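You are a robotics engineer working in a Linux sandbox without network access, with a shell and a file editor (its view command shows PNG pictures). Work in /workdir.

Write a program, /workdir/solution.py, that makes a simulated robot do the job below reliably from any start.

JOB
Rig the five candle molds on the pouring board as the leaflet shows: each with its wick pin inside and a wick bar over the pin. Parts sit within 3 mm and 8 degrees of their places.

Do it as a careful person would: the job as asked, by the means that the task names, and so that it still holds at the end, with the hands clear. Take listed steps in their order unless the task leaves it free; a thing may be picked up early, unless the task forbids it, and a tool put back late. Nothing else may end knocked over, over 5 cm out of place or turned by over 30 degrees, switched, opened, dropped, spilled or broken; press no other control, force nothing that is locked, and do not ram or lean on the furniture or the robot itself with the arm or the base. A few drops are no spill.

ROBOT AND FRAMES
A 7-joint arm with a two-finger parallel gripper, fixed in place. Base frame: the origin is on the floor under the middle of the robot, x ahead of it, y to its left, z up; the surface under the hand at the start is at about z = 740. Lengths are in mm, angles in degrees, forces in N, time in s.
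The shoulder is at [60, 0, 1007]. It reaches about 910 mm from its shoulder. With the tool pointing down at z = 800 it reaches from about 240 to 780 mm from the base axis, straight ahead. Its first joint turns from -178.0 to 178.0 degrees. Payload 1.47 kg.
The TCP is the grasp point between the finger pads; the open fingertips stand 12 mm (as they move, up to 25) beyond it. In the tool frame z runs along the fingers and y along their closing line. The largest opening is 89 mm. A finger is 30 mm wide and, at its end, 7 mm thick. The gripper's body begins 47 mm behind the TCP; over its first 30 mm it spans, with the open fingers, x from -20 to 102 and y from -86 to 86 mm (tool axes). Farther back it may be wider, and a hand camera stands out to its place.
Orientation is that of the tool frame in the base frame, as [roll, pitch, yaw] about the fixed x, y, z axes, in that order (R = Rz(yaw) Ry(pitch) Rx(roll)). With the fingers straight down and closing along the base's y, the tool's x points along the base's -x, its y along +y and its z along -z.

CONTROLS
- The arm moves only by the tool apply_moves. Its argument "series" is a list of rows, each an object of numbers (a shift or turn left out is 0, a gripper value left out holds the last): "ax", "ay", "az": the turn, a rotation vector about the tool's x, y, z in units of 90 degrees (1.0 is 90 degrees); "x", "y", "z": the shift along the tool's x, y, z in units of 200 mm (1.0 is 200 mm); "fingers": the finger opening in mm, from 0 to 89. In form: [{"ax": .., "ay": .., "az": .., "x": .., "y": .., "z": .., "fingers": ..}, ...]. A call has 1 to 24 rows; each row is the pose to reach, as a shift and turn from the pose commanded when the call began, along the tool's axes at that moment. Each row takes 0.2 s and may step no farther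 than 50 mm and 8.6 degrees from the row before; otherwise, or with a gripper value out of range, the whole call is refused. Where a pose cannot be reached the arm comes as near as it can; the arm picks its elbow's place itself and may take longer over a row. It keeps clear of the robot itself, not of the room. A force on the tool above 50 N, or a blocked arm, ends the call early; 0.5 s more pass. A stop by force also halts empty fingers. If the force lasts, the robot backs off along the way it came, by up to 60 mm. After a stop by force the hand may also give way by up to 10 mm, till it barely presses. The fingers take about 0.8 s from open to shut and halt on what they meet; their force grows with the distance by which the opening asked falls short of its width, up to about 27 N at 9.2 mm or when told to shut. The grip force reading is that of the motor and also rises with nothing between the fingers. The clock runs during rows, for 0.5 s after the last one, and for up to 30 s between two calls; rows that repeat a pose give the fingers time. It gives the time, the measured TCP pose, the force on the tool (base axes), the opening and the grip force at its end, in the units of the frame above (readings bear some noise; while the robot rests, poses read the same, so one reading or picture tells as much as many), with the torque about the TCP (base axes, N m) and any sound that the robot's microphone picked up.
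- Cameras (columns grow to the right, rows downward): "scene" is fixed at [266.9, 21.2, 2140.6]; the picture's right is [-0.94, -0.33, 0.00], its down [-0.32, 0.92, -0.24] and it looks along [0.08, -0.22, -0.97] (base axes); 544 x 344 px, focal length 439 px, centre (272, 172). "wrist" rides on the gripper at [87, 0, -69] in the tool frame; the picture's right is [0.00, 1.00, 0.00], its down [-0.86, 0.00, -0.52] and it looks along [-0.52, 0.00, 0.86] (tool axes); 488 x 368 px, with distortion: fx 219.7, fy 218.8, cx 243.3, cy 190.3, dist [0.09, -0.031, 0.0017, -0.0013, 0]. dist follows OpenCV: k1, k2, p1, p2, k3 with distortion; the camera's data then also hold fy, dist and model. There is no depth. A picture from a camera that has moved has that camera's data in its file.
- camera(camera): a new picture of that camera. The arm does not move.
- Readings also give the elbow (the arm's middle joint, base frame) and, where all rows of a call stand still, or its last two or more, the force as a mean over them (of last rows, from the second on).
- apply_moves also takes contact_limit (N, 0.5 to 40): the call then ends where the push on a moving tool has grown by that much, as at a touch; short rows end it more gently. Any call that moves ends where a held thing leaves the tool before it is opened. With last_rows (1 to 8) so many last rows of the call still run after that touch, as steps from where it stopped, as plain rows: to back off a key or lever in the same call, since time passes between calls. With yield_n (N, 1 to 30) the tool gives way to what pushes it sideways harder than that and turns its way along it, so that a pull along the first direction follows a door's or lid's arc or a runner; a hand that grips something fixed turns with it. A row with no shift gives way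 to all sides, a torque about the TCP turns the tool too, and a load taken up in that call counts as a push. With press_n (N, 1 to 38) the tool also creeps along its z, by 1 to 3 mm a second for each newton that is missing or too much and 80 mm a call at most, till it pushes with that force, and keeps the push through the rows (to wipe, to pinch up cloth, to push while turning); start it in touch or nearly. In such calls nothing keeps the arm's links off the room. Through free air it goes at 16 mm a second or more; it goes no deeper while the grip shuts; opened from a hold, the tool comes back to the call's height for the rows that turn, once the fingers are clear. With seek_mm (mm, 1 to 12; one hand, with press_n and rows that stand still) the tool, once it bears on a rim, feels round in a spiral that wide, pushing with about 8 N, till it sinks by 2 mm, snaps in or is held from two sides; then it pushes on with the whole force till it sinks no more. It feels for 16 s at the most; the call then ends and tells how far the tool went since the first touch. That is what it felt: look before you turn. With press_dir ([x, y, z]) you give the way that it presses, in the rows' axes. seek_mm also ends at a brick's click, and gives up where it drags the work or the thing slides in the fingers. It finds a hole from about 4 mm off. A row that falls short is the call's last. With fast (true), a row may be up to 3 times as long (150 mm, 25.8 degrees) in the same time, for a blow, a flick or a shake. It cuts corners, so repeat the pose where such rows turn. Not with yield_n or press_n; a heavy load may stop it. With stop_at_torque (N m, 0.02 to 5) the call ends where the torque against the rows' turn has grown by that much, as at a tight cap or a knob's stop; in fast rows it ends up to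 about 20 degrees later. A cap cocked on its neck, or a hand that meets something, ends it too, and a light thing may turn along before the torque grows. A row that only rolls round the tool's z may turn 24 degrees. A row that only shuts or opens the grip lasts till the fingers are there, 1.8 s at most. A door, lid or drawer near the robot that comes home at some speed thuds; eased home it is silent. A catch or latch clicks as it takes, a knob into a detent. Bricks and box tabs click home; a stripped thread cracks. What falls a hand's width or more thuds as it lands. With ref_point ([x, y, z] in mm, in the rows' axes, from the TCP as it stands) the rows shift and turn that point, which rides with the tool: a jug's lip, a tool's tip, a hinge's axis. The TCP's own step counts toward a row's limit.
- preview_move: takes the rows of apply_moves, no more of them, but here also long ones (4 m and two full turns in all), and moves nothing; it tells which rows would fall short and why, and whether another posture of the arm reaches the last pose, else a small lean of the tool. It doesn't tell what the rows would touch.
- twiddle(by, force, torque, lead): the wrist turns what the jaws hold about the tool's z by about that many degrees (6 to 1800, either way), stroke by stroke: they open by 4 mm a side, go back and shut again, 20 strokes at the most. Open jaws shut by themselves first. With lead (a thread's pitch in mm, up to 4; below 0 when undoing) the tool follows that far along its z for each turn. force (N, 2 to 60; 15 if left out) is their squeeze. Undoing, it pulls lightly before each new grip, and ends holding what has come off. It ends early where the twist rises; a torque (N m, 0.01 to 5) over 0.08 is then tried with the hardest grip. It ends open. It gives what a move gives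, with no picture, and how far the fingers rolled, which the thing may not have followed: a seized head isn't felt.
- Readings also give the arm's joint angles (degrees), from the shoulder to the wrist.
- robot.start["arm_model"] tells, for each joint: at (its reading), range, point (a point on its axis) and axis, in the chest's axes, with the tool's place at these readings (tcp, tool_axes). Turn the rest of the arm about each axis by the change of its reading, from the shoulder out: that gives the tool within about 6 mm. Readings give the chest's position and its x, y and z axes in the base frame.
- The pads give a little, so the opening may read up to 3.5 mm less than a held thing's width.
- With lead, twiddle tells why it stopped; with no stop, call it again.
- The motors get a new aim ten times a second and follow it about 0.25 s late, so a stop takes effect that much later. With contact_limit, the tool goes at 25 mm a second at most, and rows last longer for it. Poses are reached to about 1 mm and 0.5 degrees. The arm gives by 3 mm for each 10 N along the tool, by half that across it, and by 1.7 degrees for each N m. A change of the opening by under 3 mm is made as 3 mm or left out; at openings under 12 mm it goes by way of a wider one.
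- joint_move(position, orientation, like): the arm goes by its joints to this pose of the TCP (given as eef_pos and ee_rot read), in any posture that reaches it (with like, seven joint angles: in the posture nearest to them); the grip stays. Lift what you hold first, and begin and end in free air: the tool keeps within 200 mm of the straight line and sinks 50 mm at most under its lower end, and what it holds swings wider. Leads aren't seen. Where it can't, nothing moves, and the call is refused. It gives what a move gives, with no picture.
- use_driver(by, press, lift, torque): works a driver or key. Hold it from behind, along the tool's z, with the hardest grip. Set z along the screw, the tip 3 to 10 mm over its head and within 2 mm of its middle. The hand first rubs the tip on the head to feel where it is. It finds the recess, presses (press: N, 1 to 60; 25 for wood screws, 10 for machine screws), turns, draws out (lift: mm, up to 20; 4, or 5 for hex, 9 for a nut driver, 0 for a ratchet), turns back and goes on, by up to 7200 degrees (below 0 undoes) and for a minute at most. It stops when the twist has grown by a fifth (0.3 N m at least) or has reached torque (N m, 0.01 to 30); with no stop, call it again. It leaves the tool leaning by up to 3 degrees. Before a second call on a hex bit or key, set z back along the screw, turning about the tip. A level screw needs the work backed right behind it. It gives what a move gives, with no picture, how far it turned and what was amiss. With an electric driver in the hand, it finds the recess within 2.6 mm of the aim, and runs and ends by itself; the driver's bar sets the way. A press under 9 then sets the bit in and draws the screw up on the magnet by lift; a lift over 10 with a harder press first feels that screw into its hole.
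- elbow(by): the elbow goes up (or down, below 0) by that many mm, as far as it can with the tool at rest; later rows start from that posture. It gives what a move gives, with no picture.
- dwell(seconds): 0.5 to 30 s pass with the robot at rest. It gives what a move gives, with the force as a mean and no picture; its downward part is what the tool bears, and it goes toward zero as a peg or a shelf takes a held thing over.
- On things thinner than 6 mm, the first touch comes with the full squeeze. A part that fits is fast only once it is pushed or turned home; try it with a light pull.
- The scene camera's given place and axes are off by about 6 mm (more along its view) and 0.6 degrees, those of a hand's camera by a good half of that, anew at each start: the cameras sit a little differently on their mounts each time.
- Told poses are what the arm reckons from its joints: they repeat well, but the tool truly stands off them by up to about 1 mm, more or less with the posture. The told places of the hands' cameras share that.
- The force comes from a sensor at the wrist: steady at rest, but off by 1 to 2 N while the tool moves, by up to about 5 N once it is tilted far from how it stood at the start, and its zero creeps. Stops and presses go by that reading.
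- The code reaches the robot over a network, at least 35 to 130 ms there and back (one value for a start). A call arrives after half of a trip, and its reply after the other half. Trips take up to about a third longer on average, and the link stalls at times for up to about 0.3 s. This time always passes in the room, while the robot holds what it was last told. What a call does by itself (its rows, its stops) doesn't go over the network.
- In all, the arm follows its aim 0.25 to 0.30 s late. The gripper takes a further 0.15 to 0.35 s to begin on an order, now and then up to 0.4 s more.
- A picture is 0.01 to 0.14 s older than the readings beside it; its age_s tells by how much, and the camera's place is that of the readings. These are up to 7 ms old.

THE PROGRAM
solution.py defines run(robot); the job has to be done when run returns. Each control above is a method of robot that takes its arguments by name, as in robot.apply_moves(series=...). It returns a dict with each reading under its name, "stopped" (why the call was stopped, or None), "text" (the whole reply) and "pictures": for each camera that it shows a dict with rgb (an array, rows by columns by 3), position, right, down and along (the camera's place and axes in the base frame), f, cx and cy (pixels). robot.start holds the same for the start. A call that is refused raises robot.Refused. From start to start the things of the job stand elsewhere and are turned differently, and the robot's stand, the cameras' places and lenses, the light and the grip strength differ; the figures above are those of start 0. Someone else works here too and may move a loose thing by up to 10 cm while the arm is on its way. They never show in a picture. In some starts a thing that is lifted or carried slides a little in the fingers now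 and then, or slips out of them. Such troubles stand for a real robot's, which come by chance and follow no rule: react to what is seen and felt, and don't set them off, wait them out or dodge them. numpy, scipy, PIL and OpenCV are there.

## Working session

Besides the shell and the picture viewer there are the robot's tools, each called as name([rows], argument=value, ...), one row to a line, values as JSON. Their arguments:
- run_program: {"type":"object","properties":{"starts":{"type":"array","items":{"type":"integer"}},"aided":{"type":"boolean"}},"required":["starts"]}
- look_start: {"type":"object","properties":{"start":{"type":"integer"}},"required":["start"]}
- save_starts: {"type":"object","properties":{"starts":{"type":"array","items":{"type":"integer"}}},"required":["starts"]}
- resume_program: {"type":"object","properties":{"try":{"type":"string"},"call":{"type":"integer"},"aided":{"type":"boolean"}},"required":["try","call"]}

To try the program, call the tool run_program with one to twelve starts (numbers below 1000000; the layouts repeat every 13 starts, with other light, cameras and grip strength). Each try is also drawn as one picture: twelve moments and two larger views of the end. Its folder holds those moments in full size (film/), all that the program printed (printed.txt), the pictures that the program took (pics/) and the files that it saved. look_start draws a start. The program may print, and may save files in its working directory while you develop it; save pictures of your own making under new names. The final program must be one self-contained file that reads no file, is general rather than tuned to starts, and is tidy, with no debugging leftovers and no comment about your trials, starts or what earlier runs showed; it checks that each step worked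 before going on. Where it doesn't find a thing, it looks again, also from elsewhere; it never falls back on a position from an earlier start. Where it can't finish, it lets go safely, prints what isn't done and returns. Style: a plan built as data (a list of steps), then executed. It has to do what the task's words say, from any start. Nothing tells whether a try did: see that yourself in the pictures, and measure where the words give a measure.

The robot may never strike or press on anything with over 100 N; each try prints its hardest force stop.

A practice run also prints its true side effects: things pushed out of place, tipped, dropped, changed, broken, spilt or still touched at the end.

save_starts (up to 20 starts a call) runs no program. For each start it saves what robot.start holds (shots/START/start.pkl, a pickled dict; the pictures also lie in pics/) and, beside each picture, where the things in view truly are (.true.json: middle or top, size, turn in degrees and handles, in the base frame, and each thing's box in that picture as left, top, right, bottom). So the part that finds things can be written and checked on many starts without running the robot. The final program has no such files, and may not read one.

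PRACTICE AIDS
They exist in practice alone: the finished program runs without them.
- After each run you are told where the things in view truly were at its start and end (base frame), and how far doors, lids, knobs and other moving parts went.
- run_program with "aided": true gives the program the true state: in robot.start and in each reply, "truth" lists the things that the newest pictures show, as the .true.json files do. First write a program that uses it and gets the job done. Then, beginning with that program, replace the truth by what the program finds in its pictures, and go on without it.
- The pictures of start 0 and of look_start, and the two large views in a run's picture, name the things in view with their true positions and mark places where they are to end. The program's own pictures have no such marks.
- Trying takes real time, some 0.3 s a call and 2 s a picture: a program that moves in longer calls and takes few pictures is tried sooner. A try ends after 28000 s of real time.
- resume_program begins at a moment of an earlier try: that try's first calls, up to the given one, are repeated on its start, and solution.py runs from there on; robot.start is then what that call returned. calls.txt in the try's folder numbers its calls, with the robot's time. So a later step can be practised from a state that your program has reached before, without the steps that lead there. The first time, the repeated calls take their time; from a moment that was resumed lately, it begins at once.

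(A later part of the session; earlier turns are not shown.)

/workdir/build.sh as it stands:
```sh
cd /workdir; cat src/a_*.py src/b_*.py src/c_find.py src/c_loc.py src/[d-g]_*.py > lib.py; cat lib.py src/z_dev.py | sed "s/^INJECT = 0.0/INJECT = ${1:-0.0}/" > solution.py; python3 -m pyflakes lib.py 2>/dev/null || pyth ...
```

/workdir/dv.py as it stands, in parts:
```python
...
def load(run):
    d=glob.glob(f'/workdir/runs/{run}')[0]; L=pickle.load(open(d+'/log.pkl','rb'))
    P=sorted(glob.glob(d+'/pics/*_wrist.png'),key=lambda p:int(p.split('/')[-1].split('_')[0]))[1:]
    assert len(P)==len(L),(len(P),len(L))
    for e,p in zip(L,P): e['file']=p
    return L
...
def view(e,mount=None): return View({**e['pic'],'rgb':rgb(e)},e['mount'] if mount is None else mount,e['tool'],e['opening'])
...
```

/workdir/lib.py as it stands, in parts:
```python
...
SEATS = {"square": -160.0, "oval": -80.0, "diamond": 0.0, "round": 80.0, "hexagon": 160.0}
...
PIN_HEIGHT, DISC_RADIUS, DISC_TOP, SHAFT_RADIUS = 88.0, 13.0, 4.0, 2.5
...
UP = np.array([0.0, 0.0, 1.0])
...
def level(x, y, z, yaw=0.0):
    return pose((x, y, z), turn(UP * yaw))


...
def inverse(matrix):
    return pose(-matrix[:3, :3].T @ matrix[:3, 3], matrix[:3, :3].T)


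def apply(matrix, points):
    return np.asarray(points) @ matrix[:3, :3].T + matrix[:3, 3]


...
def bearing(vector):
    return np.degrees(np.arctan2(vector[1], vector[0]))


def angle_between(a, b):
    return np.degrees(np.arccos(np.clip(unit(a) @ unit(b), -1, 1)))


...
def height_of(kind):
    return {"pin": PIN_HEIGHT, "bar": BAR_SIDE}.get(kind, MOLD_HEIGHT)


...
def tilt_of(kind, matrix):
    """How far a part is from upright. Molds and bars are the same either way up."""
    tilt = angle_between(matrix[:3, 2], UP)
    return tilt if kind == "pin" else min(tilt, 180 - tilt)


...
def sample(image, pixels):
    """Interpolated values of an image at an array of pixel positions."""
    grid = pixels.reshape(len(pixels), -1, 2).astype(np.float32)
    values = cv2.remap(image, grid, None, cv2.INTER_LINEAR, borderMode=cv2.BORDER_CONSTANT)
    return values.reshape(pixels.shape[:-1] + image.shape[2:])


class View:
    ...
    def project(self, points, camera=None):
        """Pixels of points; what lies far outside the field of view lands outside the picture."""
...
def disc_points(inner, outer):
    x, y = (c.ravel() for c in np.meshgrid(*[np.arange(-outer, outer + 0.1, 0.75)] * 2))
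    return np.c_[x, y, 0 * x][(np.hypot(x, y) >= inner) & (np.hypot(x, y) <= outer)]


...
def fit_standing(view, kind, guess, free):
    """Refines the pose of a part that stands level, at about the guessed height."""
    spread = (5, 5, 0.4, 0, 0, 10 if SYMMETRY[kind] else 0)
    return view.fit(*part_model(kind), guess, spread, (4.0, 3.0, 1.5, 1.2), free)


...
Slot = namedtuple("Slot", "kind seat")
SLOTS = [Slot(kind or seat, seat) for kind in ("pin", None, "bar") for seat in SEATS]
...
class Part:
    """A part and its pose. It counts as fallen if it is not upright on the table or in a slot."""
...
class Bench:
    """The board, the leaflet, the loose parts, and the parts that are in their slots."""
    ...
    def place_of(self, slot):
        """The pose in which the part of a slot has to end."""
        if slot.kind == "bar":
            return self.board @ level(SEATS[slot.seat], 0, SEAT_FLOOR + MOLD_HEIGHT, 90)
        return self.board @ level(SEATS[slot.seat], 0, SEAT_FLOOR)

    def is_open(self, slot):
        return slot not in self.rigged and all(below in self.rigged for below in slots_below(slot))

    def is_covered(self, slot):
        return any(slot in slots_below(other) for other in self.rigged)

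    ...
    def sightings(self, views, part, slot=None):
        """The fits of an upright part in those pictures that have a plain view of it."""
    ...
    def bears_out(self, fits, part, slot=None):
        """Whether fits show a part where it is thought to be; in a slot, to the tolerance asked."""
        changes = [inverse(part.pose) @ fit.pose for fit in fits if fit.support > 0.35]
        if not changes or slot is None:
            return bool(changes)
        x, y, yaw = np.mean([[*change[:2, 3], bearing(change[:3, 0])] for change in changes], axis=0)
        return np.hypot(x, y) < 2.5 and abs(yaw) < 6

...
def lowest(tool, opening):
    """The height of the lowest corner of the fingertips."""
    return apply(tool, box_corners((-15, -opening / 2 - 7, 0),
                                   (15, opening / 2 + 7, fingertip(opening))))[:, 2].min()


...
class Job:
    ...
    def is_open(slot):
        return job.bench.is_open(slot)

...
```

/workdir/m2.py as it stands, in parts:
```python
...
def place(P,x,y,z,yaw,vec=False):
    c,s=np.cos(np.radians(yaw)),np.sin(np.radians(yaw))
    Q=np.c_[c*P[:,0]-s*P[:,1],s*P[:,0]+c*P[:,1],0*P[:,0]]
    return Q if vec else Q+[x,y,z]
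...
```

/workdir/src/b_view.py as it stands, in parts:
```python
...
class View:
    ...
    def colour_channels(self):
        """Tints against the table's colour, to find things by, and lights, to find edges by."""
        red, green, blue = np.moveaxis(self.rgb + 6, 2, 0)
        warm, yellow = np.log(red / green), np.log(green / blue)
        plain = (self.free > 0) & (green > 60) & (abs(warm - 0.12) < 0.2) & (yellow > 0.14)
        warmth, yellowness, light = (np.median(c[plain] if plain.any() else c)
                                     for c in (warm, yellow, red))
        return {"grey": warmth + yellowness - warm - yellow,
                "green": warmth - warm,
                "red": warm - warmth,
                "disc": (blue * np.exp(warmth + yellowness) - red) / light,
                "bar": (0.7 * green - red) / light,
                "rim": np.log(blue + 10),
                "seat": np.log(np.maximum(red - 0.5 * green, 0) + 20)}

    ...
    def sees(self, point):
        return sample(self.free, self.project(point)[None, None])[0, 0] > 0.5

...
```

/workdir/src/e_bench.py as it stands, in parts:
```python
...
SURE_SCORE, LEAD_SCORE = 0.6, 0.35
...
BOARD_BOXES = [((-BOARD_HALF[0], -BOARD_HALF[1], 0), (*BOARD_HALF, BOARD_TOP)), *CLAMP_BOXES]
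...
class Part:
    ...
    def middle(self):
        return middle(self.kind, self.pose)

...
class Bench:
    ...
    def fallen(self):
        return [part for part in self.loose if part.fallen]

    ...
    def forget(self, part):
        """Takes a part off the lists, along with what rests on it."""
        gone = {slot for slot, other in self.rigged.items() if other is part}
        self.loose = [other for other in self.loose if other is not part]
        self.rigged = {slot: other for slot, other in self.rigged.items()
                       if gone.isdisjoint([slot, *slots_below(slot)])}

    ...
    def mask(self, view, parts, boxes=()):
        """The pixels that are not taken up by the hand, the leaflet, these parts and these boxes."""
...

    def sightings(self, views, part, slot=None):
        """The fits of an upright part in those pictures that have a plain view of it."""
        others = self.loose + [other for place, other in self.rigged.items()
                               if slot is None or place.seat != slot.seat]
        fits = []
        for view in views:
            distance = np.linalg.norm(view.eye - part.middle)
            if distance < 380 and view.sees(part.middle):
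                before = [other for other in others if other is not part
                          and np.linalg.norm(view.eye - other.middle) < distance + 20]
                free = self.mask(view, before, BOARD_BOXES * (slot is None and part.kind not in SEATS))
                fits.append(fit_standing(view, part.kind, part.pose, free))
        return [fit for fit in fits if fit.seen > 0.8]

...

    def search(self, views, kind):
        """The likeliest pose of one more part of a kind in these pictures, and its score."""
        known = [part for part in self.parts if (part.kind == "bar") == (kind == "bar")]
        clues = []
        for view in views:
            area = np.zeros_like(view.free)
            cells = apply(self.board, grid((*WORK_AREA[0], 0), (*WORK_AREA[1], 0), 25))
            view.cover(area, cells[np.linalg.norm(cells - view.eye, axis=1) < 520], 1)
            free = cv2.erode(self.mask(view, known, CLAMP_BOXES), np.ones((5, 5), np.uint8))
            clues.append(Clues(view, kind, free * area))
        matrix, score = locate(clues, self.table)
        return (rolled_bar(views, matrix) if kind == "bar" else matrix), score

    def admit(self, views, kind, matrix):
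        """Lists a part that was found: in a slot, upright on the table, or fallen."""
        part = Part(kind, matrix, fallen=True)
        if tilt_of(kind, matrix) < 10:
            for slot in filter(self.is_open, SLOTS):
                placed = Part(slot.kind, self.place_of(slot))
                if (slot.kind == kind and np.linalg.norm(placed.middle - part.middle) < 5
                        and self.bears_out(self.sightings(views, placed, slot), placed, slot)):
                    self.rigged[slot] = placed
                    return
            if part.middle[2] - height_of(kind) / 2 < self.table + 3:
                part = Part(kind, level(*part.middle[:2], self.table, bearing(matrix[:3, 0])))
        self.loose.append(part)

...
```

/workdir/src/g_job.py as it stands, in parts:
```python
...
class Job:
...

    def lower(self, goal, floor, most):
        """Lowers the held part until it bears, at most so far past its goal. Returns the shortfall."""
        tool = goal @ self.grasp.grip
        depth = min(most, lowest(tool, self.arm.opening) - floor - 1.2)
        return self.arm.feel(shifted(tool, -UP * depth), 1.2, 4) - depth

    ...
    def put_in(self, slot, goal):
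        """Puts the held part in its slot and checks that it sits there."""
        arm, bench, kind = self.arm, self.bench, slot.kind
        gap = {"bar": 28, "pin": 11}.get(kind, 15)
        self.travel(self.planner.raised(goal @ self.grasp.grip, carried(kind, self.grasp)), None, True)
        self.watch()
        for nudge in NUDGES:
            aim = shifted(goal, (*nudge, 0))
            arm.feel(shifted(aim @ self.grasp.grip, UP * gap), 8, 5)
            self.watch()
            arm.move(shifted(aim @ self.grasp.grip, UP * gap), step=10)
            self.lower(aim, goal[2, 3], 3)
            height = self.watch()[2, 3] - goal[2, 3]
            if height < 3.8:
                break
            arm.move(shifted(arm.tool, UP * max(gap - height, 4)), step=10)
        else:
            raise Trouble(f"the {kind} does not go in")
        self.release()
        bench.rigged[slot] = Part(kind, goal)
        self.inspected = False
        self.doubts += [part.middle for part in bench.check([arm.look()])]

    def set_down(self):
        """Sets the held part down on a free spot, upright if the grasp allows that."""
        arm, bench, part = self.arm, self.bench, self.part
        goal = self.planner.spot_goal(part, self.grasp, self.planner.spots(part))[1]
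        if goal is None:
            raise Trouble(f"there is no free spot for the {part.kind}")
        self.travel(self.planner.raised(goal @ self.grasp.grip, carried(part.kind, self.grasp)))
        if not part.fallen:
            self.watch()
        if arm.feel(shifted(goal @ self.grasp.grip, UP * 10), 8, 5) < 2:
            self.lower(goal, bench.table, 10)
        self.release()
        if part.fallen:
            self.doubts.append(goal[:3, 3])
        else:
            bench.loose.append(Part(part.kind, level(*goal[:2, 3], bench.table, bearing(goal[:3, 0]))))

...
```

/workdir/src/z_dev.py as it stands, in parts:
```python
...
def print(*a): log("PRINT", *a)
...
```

```bash
cd /workdir && cat >> dv.py <<'EOF'
def runs_of(args): return [d.split('/')[-1] for a in args for d in sorted(glob.glob('/workdir/runs/'+a))]
def bench_of(e):
    b=Bench(e['board'],e['leaflet']); b.loose=[Part(k,p,fallen=f) for k,p,f in e['loose']]; b.rigged={Slot(*s):Part(s[0],p) for s,p in e['rigged']}
    return b
EOF
cat > w6.py <<'EOF'
from dv import *
import collections
S=collections.defaultdict(list); bad=[]
for r in runs_of(sys.argv[1:]):
    for e in load(r):
        nm=e['name'].split('<')[0]
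        if nm not in('put_in','look_around','confirm') or e['board'] is None: continue
        b=bench_of(e); v=view(e)
        for slot in SLOTS:
            pos=slot in b.rigged
            if pos and slot.kind=='pin' and b.is_covered(slot): continue
            if not pos and not b.is_open(slot): continue
            part=b.rigged[slot] if pos else Part(slot.kind,b.place_of(slot))
            for f in b.sightings([v],part,slot):
                c=inverse(part.pose)@f.pose
                row=[f.support,np.hypot(*c[:2,3]),abs(bearing(c[:3,0])),np.linalg.norm(v.eye-part.middle),angle_between(v.eye-part.middle,UP)]
                k=('mold' if slot.kind in SEATS else slot.kind)+('+bar' if pos and b.is_covered(slot) else '')
                S[k,pos].append(row)
                ok=b.bears_out([f],part,slot)
                if ok!=pos: bad.append((r,e['n'],nm,tuple(slot),pos,np.round(row,2)))
for k,v in sorted(S.items()):
    v=np.array(v); print(k,len(v),'support',np.percentile(v[:,0],[0,2,10,50,90,98,100]),'off',np.percentile(v[:,1],[50,90,98,100]),'yaw',np.percentile(v[:,2],[50,98,100]))
for x in bad: print(*x)
EOF
python3 w6.py '011_*' '012_*'
```

```text
('bar', False) 102 support [0.   0.   0.   0.   0.13 0.21 0.27] off [0.5  2.63 4.27 4.87] yaw [ 0.66  7.61 12.82]
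('bar', True) 238 support [0.59 0.62 0.69 0.8  0.9  0.95 0.96] off [0.63 1.36 1.8  2.04] yaw [0.44 1.82 1.99]
('mold', False) 136 support [0.   0.   0.   0.12 0.25 0.54 0.77] off [1.81 3.74 6.2  8.65] yaw [1.51 8.36 9.24]
('mold', True) 111 support [0.56 0.71 0.77 0.92 0.97 0.98 0.98] off [0.45 0.71 1.04 1.12] yaw [0.16 1.02 1.67]
('mold+bar', True) 242 support [0.36 0.41 0.51 0.69 0.8  0.83 0.87] off [0.51 1.   1.34 4.13] yaw [0.28 2.39 4.51]
('pin', False) 85 support [0.   0.   0.22 0.42 0.5  0.56 0.64] off [0.63 1.3  2.18 2.97] yaw [0. 0. 0.]
('pin', True) 156 support [0.   0.3  0.81 0.93 0.97 0.98 0.99] off [0.4  0.85 1.1  5.54] yaw [0. 0. 0.]
011_start4 30 confirm ('pin', 'square') False [  0.35   0.75   0.   253.97  41.8 ]
011_start4 62 put_in ('pin', 'diamond') False [  0.44   1.68   0.   272.86  47.47]
011_start4 81 put_in ('pin', 'diamond') False [  0.42   1.1    0.   228.    35.54]
011_start4 100 put_in ('pin', 'round') False [  0.45   0.93   0.   220.51  32.91]
011_start4 100 put_in ('pin', 'hexagon') False [  0.41   1.02   0.   261.03  44.83]
011_start4 138 put_in ('hexagon', 'hexagon') False [  0.44   1.43   0.49 240.34   1.79]
012_start0 47 put_in ('pin', 'oval') False [  0.4    0.52   0.   230.1   36.68]
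012_start0 47 put_in ('pin', 'diamond') False [  0.42   0.75   0.   276.78  48.19]
012_start0 47 put_in ('pin', 'round') False [  0.43   1.     0.   336.25  56.72]
012_start0 66 put_in ('pin', 'diamond') False [  0.41   0.2    0.   228.75  36.46]
012_start0 66 put_in ('pin', 'round') False [  0.43   0.24   0.   274.83  47.98]
012_start0 66 put_in ('pin', 'hexagon') False [  0.43   0.66   0.   333.97  56.57]
012_start0 85 put_in ('pin', 'round') False [  0.55   0.27   0.   221.93  33.69]
012_start0 85 put_in ('pin', 'hexagon') False [  0.45   0.22   0.   262.89  45.38]
012_start0 104 put_in ('pin', 'hexagon') False [  0.45   0.3    0.   236.29  25.19]
012_start1 30 confirm ('pin', 'round') False [  0.46   0.1    0.   234.1   33.35]
012_start1 30 confirm ('pin', 'hexagon') False [  0.5    0.09   0.   244.51  36.89]
012_start1 45 confirm ('pin', 'oval') False [  0.55   1.02   0.   175.56  25.19]
012_start1 45 confirm ('pin', 'diamond') False [  0.59   0.81   0.   221.1   44.07]
012_start1 62 put_in ('pin', 'oval') False [  0.44   0.35   0.   225.99  35.12]
012_start1 62 put_in ('pin', 'diamond') False [  0.43   0.48   0.   271.57  47.1 ]
012_start1 62 put_in ('pin', 'round') False [  0.4    0.99   0.   330.5   55.99]
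012_start1 81 put_in ('pin', 'diamond') False [  0.49   0.72   0.   225.42  35.35]
012_start1 81 put_in ('pin', 'round') False [  0.41   0.59   0.   271.12  47.3 ]
012_start1 81 put_in ('pin', 'hexagon') False [  0.39   0.97   0.   330.15  56.16]
012_start1 100 put_in ('pin', 'round') False [  0.54   0.25   0.   218.62  32.37]
012_start1 100 put_in ('pin', 'hexagon') False [  0.49   0.17   0.   259.3   44.59]
012_start1 119 put_in ('pin', 'hexagon') False [  0.5    0.09   0.   217.85  32.14]
012_start1 159 put_in ('diamond', 'diamond') False [  0.37   2.22   1.57 313.34  51.09]
012_start2 32 look_around ('pin', 'oval') False [  0.64   0.42   0.   194.89  13.76]
012_start2 36 look_around ('pin', 'oval') False [  0.35   0.55   0.   242.34  39.14]
012_start2 36 look_around ('pin', 'round') False [  0.45   0.55   0.   238.12  37.88]
012_start2 36 look_around ('pin', 'hexagon') False [  0.48   0.46   0.   273.66  46.62]
012_start2 38 look_around ('pin', 'round') False [  0.4    0.3    0.   196.65  13.65]
012_start2 68 put_in ('pin', 'oval') False [  0.44   0.15   0.   230.95  35.85]
012_start2 68 put_in ('pin', 'diamond') False [  0.4    0.44   0.   276.12  47.32]
012_start2 68 put_in ('pin', 'round') False [  0.39   0.97   0.   334.59  55.98]
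012_start2 70 confirm ('pin', 'oval') False [  0.55   0.63   0.   212.29  39.71]
012_start2 87 put_in ('pin', 'diamond') False [  0.46   0.21   0.   224.12  32.69]
012_start2 87 put_in ('pin', 'round') False [  0.48   0.22   0.   263.32  44.25]
012_start2 106 put_in ('pin', 'round') False [  0.49   0.13   0.   222.8   32.45]
012_start2 106 put_in ('pin', 'hexagon') False [  0.44   0.1    0.   262.25  44.2 ]
012_start2 125 put_in ('pin', 'hexagon') False [  0.55   0.29   0.   214.12  29.27]
012_start2 380 put_in ('diamond', 'diamond') True [  0.36   4.13   0.4  317.83  62.49]
012_start2 383 look_around ('pin', 'diamond') True [  0.     0.     0.   226.62  33.6 ]
012_start2 383 look_around ('diamond', 'diamond') False [  0.59   0.35   0.41 236.29  32.06]
012_start2 385 look_around ('pin', 'diamond') True [  0.26   3.62   0.   223.27  17.38]
012_start2 385 look_around ('diamond', 'diamond') False [  0.77   0.38   0.07 234.27  16.54]
012_start2 387 look_around ('pin', 'diamond') True [  0.13   5.54   0.   227.39  33.66]
012_start2 387 look_around ('diamond', 'diamond') False [  0.69   0.78   0.6  237.05  32.11]
012_start2 389 look_around ('pin', 'diamond') True [  0.     0.     0.   227.02  33.62]
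012_start2 389 look_around ('diamond', 'diamond') False [  0.52   0.92   0.42 236.68  32.07]
012_start3 30 confirm ('pin', 'diamond') False [  0.36   1.05   0.   230.91  44.79]
012_start3 62 put_in ('pin', 'oval') False [  0.42   1.     0.   218.17  36.79]
012_start3 62 put_in ('pin', 'diamond') False [  0.42   1.25   0.   265.59  48.86]
012_start3 81 put_in ('pin', 'diamond') False [  0.38   1.03   0.   217.95  37.27]
012_start3 81 put_in ('pin', 'round') False [  0.4    1.08   0.   265.71  49.25]
012_start3 100 put_in ('pin', 'round') False [  0.46   1.15   0.   209.87  34.12]
012_start3 100 put_in ('pin', 'hexagon') False [  0.43   0.82   0.   252.42  46.51]
012_start3 119 put_in ('pin', 'hexagon') False [  0.46   0.99   0.   218.43  29.46]
012_start7 30 confirm ('pin', 'round') False [  0.39   1.01   0.   236.34  42.49]
012_start7 62 put_in ('pin', 'oval') False [  0.41   0.83   0.   226.09  35.11]
012_start7 62 put_in ('pin', 'diamond') False [  0.37   0.75   0.   271.67  47.09]
012_start7 62 put_in ('pin', 'round') False [  0.42   0.63   0.   330.6   55.98]
012_start7 81 put_in ('pin', 'diamond') False [  0.45   0.56   0.   225.72  35.1 ]
012_start7 81 put_in ('pin', 'round') False [  0.39   0.38   0.   271.27  47.1 ]
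012_start7 81 put_in ('pin', 'hexagon') False [  0.39   0.46   0.   330.19  55.99]
012_start7 100 put_in ('pin', 'round') False [  0.39   0.79   0.   226.41  27.76]
012_start7 119 put_in ('pin', 'hexagon') False [  0.5    0.68   0.   226.18  27.85]
012_start9 47 put_in ('pin', 'oval') False [  0.48   0.43   0.   222.84  36.07]
012_start9 47 put_in ('pin', 'diamond') False [  0.46   0.19   0.   268.97  47.96]
012_start9 47 put_in ('pin', 'round') False [  0.43   0.68   0.   328.38  56.73]
012_start9 66 put_in ('pin', 'diamond') False [  0.5    0.12   0.   214.93  33.21]
012_start9 66 put_in ('pin', 'round') False [  0.46   0.33   0.   256.11  45.4 ]
012_start9 85 put_in ('pin', 'round') False [  0.5    0.24   0.   215.44  33.08]
012_start9 85 put_in ('pin', 'hexagon') False [  0.5    0.28   0.   256.56  45.28]
012_start9 104 put_in ('pin', 'hexagon') False [  0.51   0.21   0.   215.8   25.17]
```

```bash
cd /workdir && cat > w7.py <<'EOF'
from dv import *
import collections
S=collections.defaultdict(list)
for r in runs_of(sys.argv[1:]):
    for e in load(r):
        nm=e['name'].split('<')[0]
        if nm not in('put_in','look_around','confirm') or e['board'] is None or (r=='012_start2' and e['n']>380): continue
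        b=bench_of(e); v=view(e); base=v.channels['disc'].copy()
        for slot in SLOTS[:5]:
            pos=slot in b.rigged
            if pos and b.is_covered(slot): continue
            part=b.rigged[slot] if pos else Part(slot.kind,b.place_of(slot))
            row=[]
            for clip in (-9,-0.3,-0.15,-0.05):
                v.channels['disc']=np.maximum(base,clip)
                row+=[f.support for f in b.sightings([v],part,slot)]
            if len(row)==4:
                px=v.project(apply(part.pose,disc_points(5,11)+UP*DISC_TOP))[None]
                S[pos].append(row+[np.median(sample(v.channels['red'],px)),np.median(sample(base,px)),angle_between(v.eye-part.middle,UP)])
for k,v in S.items():
    print(k,len(v)); print(np.percentile(v,[0,2,10,50,90,98,100],axis=0).T)
EOF
python3 w7.py '011_*' '012_*'
```

```text
False 84
[[ 0.    0.    0.23  0.42  0.5   0.56  0.64]
 [ 0.    0.    0.    0.    0.    0.    0.  ]
 [ 0.    0.    0.    0.    0.    0.    0.  ]
 [ 0.    0.    0.    0.    0.    0.    0.  ]
 [ 0.62  0.64  0.64  0.66  0.91  0.97  1.02]
 [-0.7  -0.69 -0.64 -0.6  -0.56 -0.54 -0.49]
 [13.65 16.41 27.79 39.43 55.99 56.72 58.86]]
True 151
[[ 0.72  0.75  0.82  0.93  0.97  0.98  0.99]
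 [ 0.66  0.77  0.81  0.92  0.97  0.98  0.99]
 [ 0.34  0.37  0.44  0.76  0.94  0.96  0.97]
 [ 0.23  0.3   0.35  0.55  0.9   0.93  0.97]
 [-0.13 -0.13 -0.1  -0.07  0.01  0.04  0.07]
 [-0.    0.02  0.07  0.36  0.67  0.78  0.98]
 [ 1.23 12.38 18.53 33.2  50.12 56.22 60.77]]
```

```bash
cd /workdir && python3 - <<'EOF'
def sub(p,old,new):
    s=open(p).read(); assert s.count(old)==1,(p,old,s.count(old)); open(p,'w').write(s.replace(old,new))
def between(p,a,b,new):
    s=open(p).read(); i=s.index(a); j=s.index(b,i) if b else len(s); open(p,'w').write(s[:i]+new+s[j:])
sub('src/b_view.py','"disc": (blue * np.exp(warmth + yellowness) - red) / light,','"disc": np.maximum((blue * np.exp(warmth + yellowness) - red) / light, -0.3),')
between('src/e_bench.py','    def sightings(','    def search(','''    def shows(self, views, part, slot=None):
        """Whether pictures show an upright part in its pose; in a slot, to the tolerance asked.

        None if no picture has a plain view of it.
        """
        others = self.loose + [other for place, other in self.rigged.items()
                               if slot is None or place.seat != slot.seat]
        boxes, fits = BOARD_BOXES if slot is None and part.kind not in SEATS else [], []
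        for view in views:
            sight = view.eye - part.middle
            distance = np.linalg.norm(sight)
            if distance < 380 and angle_between(sight, UP) < 58 and view.sees(part.middle):
                before = [other for other in others if other is not part
                          and np.linalg.norm(view.eye - other.middle) < distance + 20]
                fit = fit_standing(view, part.kind, part.pose, self.mask(view, before, boxes))
                change = inverse(part.pose) @ fit.pose
                if fit.seen > 0.8:
                    fits.append([fit.support, *change[:2, 3], bearing(change[:3, 0])])
        if not fits:
            return None
        support, x, y, yaw = np.median(fits, axis=0)
        if slot is None:
            return bool(support > 0.35)
        return bool(support > 0.48 and np.hypot(x, y) < 2.5 and abs(yaw) < 6)

    def check(self, views):
        """Forgets the upright parts that the pictures show not to be there. Returns them."""
        entries = [(part, None) for part in self.loose if not part.fallen]
        entries += [(part, slot) for slot, part in self.rigged.items() if not self.is_covered(slot)]
        gone = [part for part, slot in entries if self.shows(views, part, slot) is False]
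        for part in gone:
            self.forget(part)
        return gone

''')
between('src/e_bench.py','    def admit(',None,'''    def admit(self, kind, matrix):
        """Lists a part that was found, as upright on the table or as fallen."""
        part = Part(kind, matrix, fallen=True)
        if tilt_of(kind, matrix) < 10 and part.middle[2] - height_of(kind) / 2 < self.table + 3:
            part = Part(kind, level(*part.middle[:2], self.table, bearing(matrix[:3, 0])))
        self.loose.append(part)

    def review(self, views, centre):
        """Brings the lists up to date with pictures from around a point.

        Returns the places farther off at which a missing part seems to lie.
        """
        def is_near(point):
            return np.linalg.norm((point - centre)[:2]) < 120

        for part in self.fallen:
            if is_near(part.middle):
                self.forget(part)
        for _ in range(3):
            for slot in filter(self.is_open, SLOTS):
                part = Part(slot.kind, self.place_of(slot))
                if slot.kind in self.missing and self.shows(views, part, slot):
                    self.rigged[slot] = part
            leads, settled = [], set()
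            for kind in self.missing:
                if kind not in settled:
                    matrix, score = self.search(views, kind)
                    point = middle(kind, matrix)
                    if score > SURE_SCORE and is_near(point):
                        self.admit(kind, matrix)
                        continue
                    settled.add(kind)
                    if score > LEAD_SCORE and not is_near(point):
                        leads.append(point)
            if not self.check(views):
                break
        return leads
''')
sub('src/g_job.py','''    def lower(self, goal, floor, most):
        """Lowers the held part until it bears, at most so far past its goal. Returns the shortfall."""
        tool = goal @ self.grasp.grip
        depth = min(most, lowest(tool, self.arm.opening) - floor - 1.2)''','''    def lower(self, goal, floor):
        """Lowers the held part until it bears, with the fingertips above a floor."""
        tool = goal @ self.grasp.grip
        depth = min(10, lowest(tool, self.arm.opening) - floor - 1.2)''')
sub('src/g_job.py','self.lower(aim, goal[2, 3], 3)','self.lower(aim, goal[2, 3])')
sub('src/g_job.py','self.lower(goal, bench.table, 10)','self.lower(goal, bench.table)')
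EOF
sh build.sh 0.25
```

```text
(no output)
```

run_program(starts=[5,6,8], aided=true)

```text
start 5: the program ran to its end; ended at 3311 s after 1485 calls; force stops 0; side effects: none; picture: runs/013_start5/film.png
truly, at the start (base frame, mm): wick pin middle [411.0, -768.0, 784.0], turned -44.0 degrees; wick pin middle [229.0, -403.0, 784.0], turned 92.0 degrees; wick pin middle [321.0, -461.0, 784.0], turned 154.0 degrees; wick pin middle [148.0, -660.0, 784.0], turned -53.0 degrees; wick pin middle [311.0, -682.0, 784.0], turned -138.0 degrees; hexagonal mold middle [581.0, -472.0, 772.0], turned -56.0 degrees; round mold middle [400.0, -353.0, 772.0], turned -101.0 degrees; diamond mold middle [657.0, -114.0, 772.0], turned -178.0 degrees; oval mold middle [501.0, -225.0, 772.0], turned -28.0 degrees; square mold middle [317.0, -191.0, 772.0], turned 50.0 degrees; wick bar middle [505.0, -542.0, 746.0], turned -103.0 degrees; wick bar middle [62.0, -554.0, 746.0], turned 27.0 degrees; wick bar middle [292.0, -308.0, 746.0], turned 24.0 degrees; wick bar middle [260.0, -487.0, 746.0], turned -24.0 degrees; wick bar middle [168.0, -409.0, 746.0], turned 139.0 degrees
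truly, at the end (base frame, mm): 
he oval seat: it found no way there; nothing moved
[1462] PRINT bar in the oval seat: it found no way there; nothing moved
[1463] PRINT bar in the oval seat: it found no way there; nothing moved
[1464] PRINT bar in the oval seat: it found no way there; nothing moved
[1472] PRINT Not done: pin in the hexagon seat.
[1472] PRINT Not done: diamond in the diamond seat.
[1472] PRINT Not done: round in the round seat.
[1472] PRINT Not done: hexagon in the hexagon seat.
[1472] PRINT Not done: bar in the square seat.
[1472] PRINT Not done: bar in the oval seat.
[1472] PRINT Not done: bar in the diamond seat.
[1472] PRINT Not done: bar in the round seat.
[1472] PRINT Not done: bar in the hexagon seat.

start 6: the program ran to its end; ended at 967 s after 530 calls; force stops 0; side effects: none; picture: runs/013_start6/film.png
truly, at the start (base frame, mm): wick pin middle [335.0, -637.0, 784.0], turned 60.0 degrees; wick pin middle [250.0, -616.0, 784.0], turned -43.0 degrees; wick pin middle [150.0, -457.0, 784.0], turned -59.0 degrees; wick pin middle [218.0, -564.0, 784.0], turned 126.0 degrees; wick pin middle [225.0, -464.0, 784.0], turned 21.0 degrees; hexagonal mold middle [517.0, -265.0, 772.0], turned -5.0 degrees; round mold middle [718.0, -70.0, 772.0], turned -87.0 degrees; diamond mold middle [744.0, -241.0, 772.0], turned 60.0 degrees; oval mold middle [649.0, -403.0, 772.0], turned 105.0 degrees; square mold middle [340.0, -421.0, 772.0], turned -63.0 degrees; wick bar middle [498.0, -173.0, 746.0], turned -166.0 degrees; wick bar middle [360.0, -239.0, 746.0], turned -135.0 degrees; wick bar middle [545.0, -505.0, 746.0], turned -123.0 degrees; wick bar middle [314.0, -325.0, 746.0], turned -73.0 degrees; wick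 bar middle [395.0, -295.0, 746.0], turned -13.0 degrees
truly, at the end (base frame, mm): hexagonal mold middle [619.0, -293.0, 793.0], turned 45.0 degrees; round mold middle [561.0, -350.0, 793.0], turned -87.0 degrees; diamond mold middle [505.0, -406.0, 793.0], turned 45.0 degrees; oval mold middle [449.0, -463.0, 793.0], turned 45.0 degrees; square mold middle [392.0, -519.0, 793.0], turned -135.0 degrees; wick bar middle [561.0, -349.0, 832.0], turned 135.0 degrees; wick bar middle [504.0, -405.0, 832.0], turned 135.0 degrees; wick bar middle [619.0, -293.0, 832.0], turned -45.0 degrees; wick bar middle [392.0, -519.0, 832.0], turned -46.0 degrees; wick bar middle [449.0, -463.0, 832.0], turned -45.0 degrees
[74] PRINT pin in the diamond seat: stopped in row 7: the held thing left the tool; the commanded pose is now 
[193] PRINT pin in the hexagon seat: no pin was found
[401] PRINT bar in the oval seat: the bar is not between the fingers
[423] INJECT bar [-80, 98, 156]
[423] PRINT bar in the oval seat: injected: the held thing left the tool
[530] PRINT All five molds are rigged.

start 8: the program ran to its end; ended at 833 s after 460 calls; force stops 0; side effects: none; picture: runs/013_start8/film.png
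truly, at the start (base frame, mm): wick pin middle [759.0, -267.0, 784.0], turned 141.0 degrees; wick pin middle [462.0, -189.0, 784.0], turned -178.0 degrees; wick pin middle [637.0, -304.0, 784.0], turned -149.0 degrees; wick pin middle [532.0, -252.0, 784.0], turned -162.0 degrees; wick pin middle [444.0, -28.0, 784.0], turned -15.0 degrees; hexagonal mold middle [736.0, 220.0, 772.0], turned 64.0 degrees; round mold middle [538.0, 153.0, 772.0], turned 94.0 degrees; diamond mold middle [650.0, 299.0, 772.0], turned 94.0 degrees; oval mold middle [397.0, 90.0, 772.0], turned 145.0 degrees; square mold middle [744.0, -64.0, 772.0], turned -116.0 degrees; wick bar middle [465.0, 216.0, 746.0], turned 28.0 degrees; wick bar middle [518.0, 45.0, 746.0], turned 143.0 degrees; wick bar middle [743.0, -168.0, 746.0], turned 64.0 degrees; wick bar middle [775.0, -388.0, 746.0], turned -57.0 degrees; wick bar middle [555.0, -110.0, 746.0], turned 95.0 degrees
truly, at the end (base frame, mm): 
[57] INJECT pin [-160, 0, 169]
[57] PRINT pin in the square seat: injected: the held thing left the tool
[97] INJECT pin [0, 1, 109]
[97] PRINT pin in the diamond seat: injected: the held thing left the tool
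[185] INJECT square [-158, 0, 101]
[185] PRINT square in the square seat: injected: the held thing left the tool
[327] INJECT bar [-81, 3, 159]
[327] PRINT bar in the oval seat: injected: the held thing left the tool
[355] INJECT bar [-82, 0, 156]
[355] PRINT bar in the oval seat: injected: the held thing left the tool
[413] PRINT bar in the hexagon seat: the bar is not between the fingers
[460] PRINT All five molds are rigged.
```

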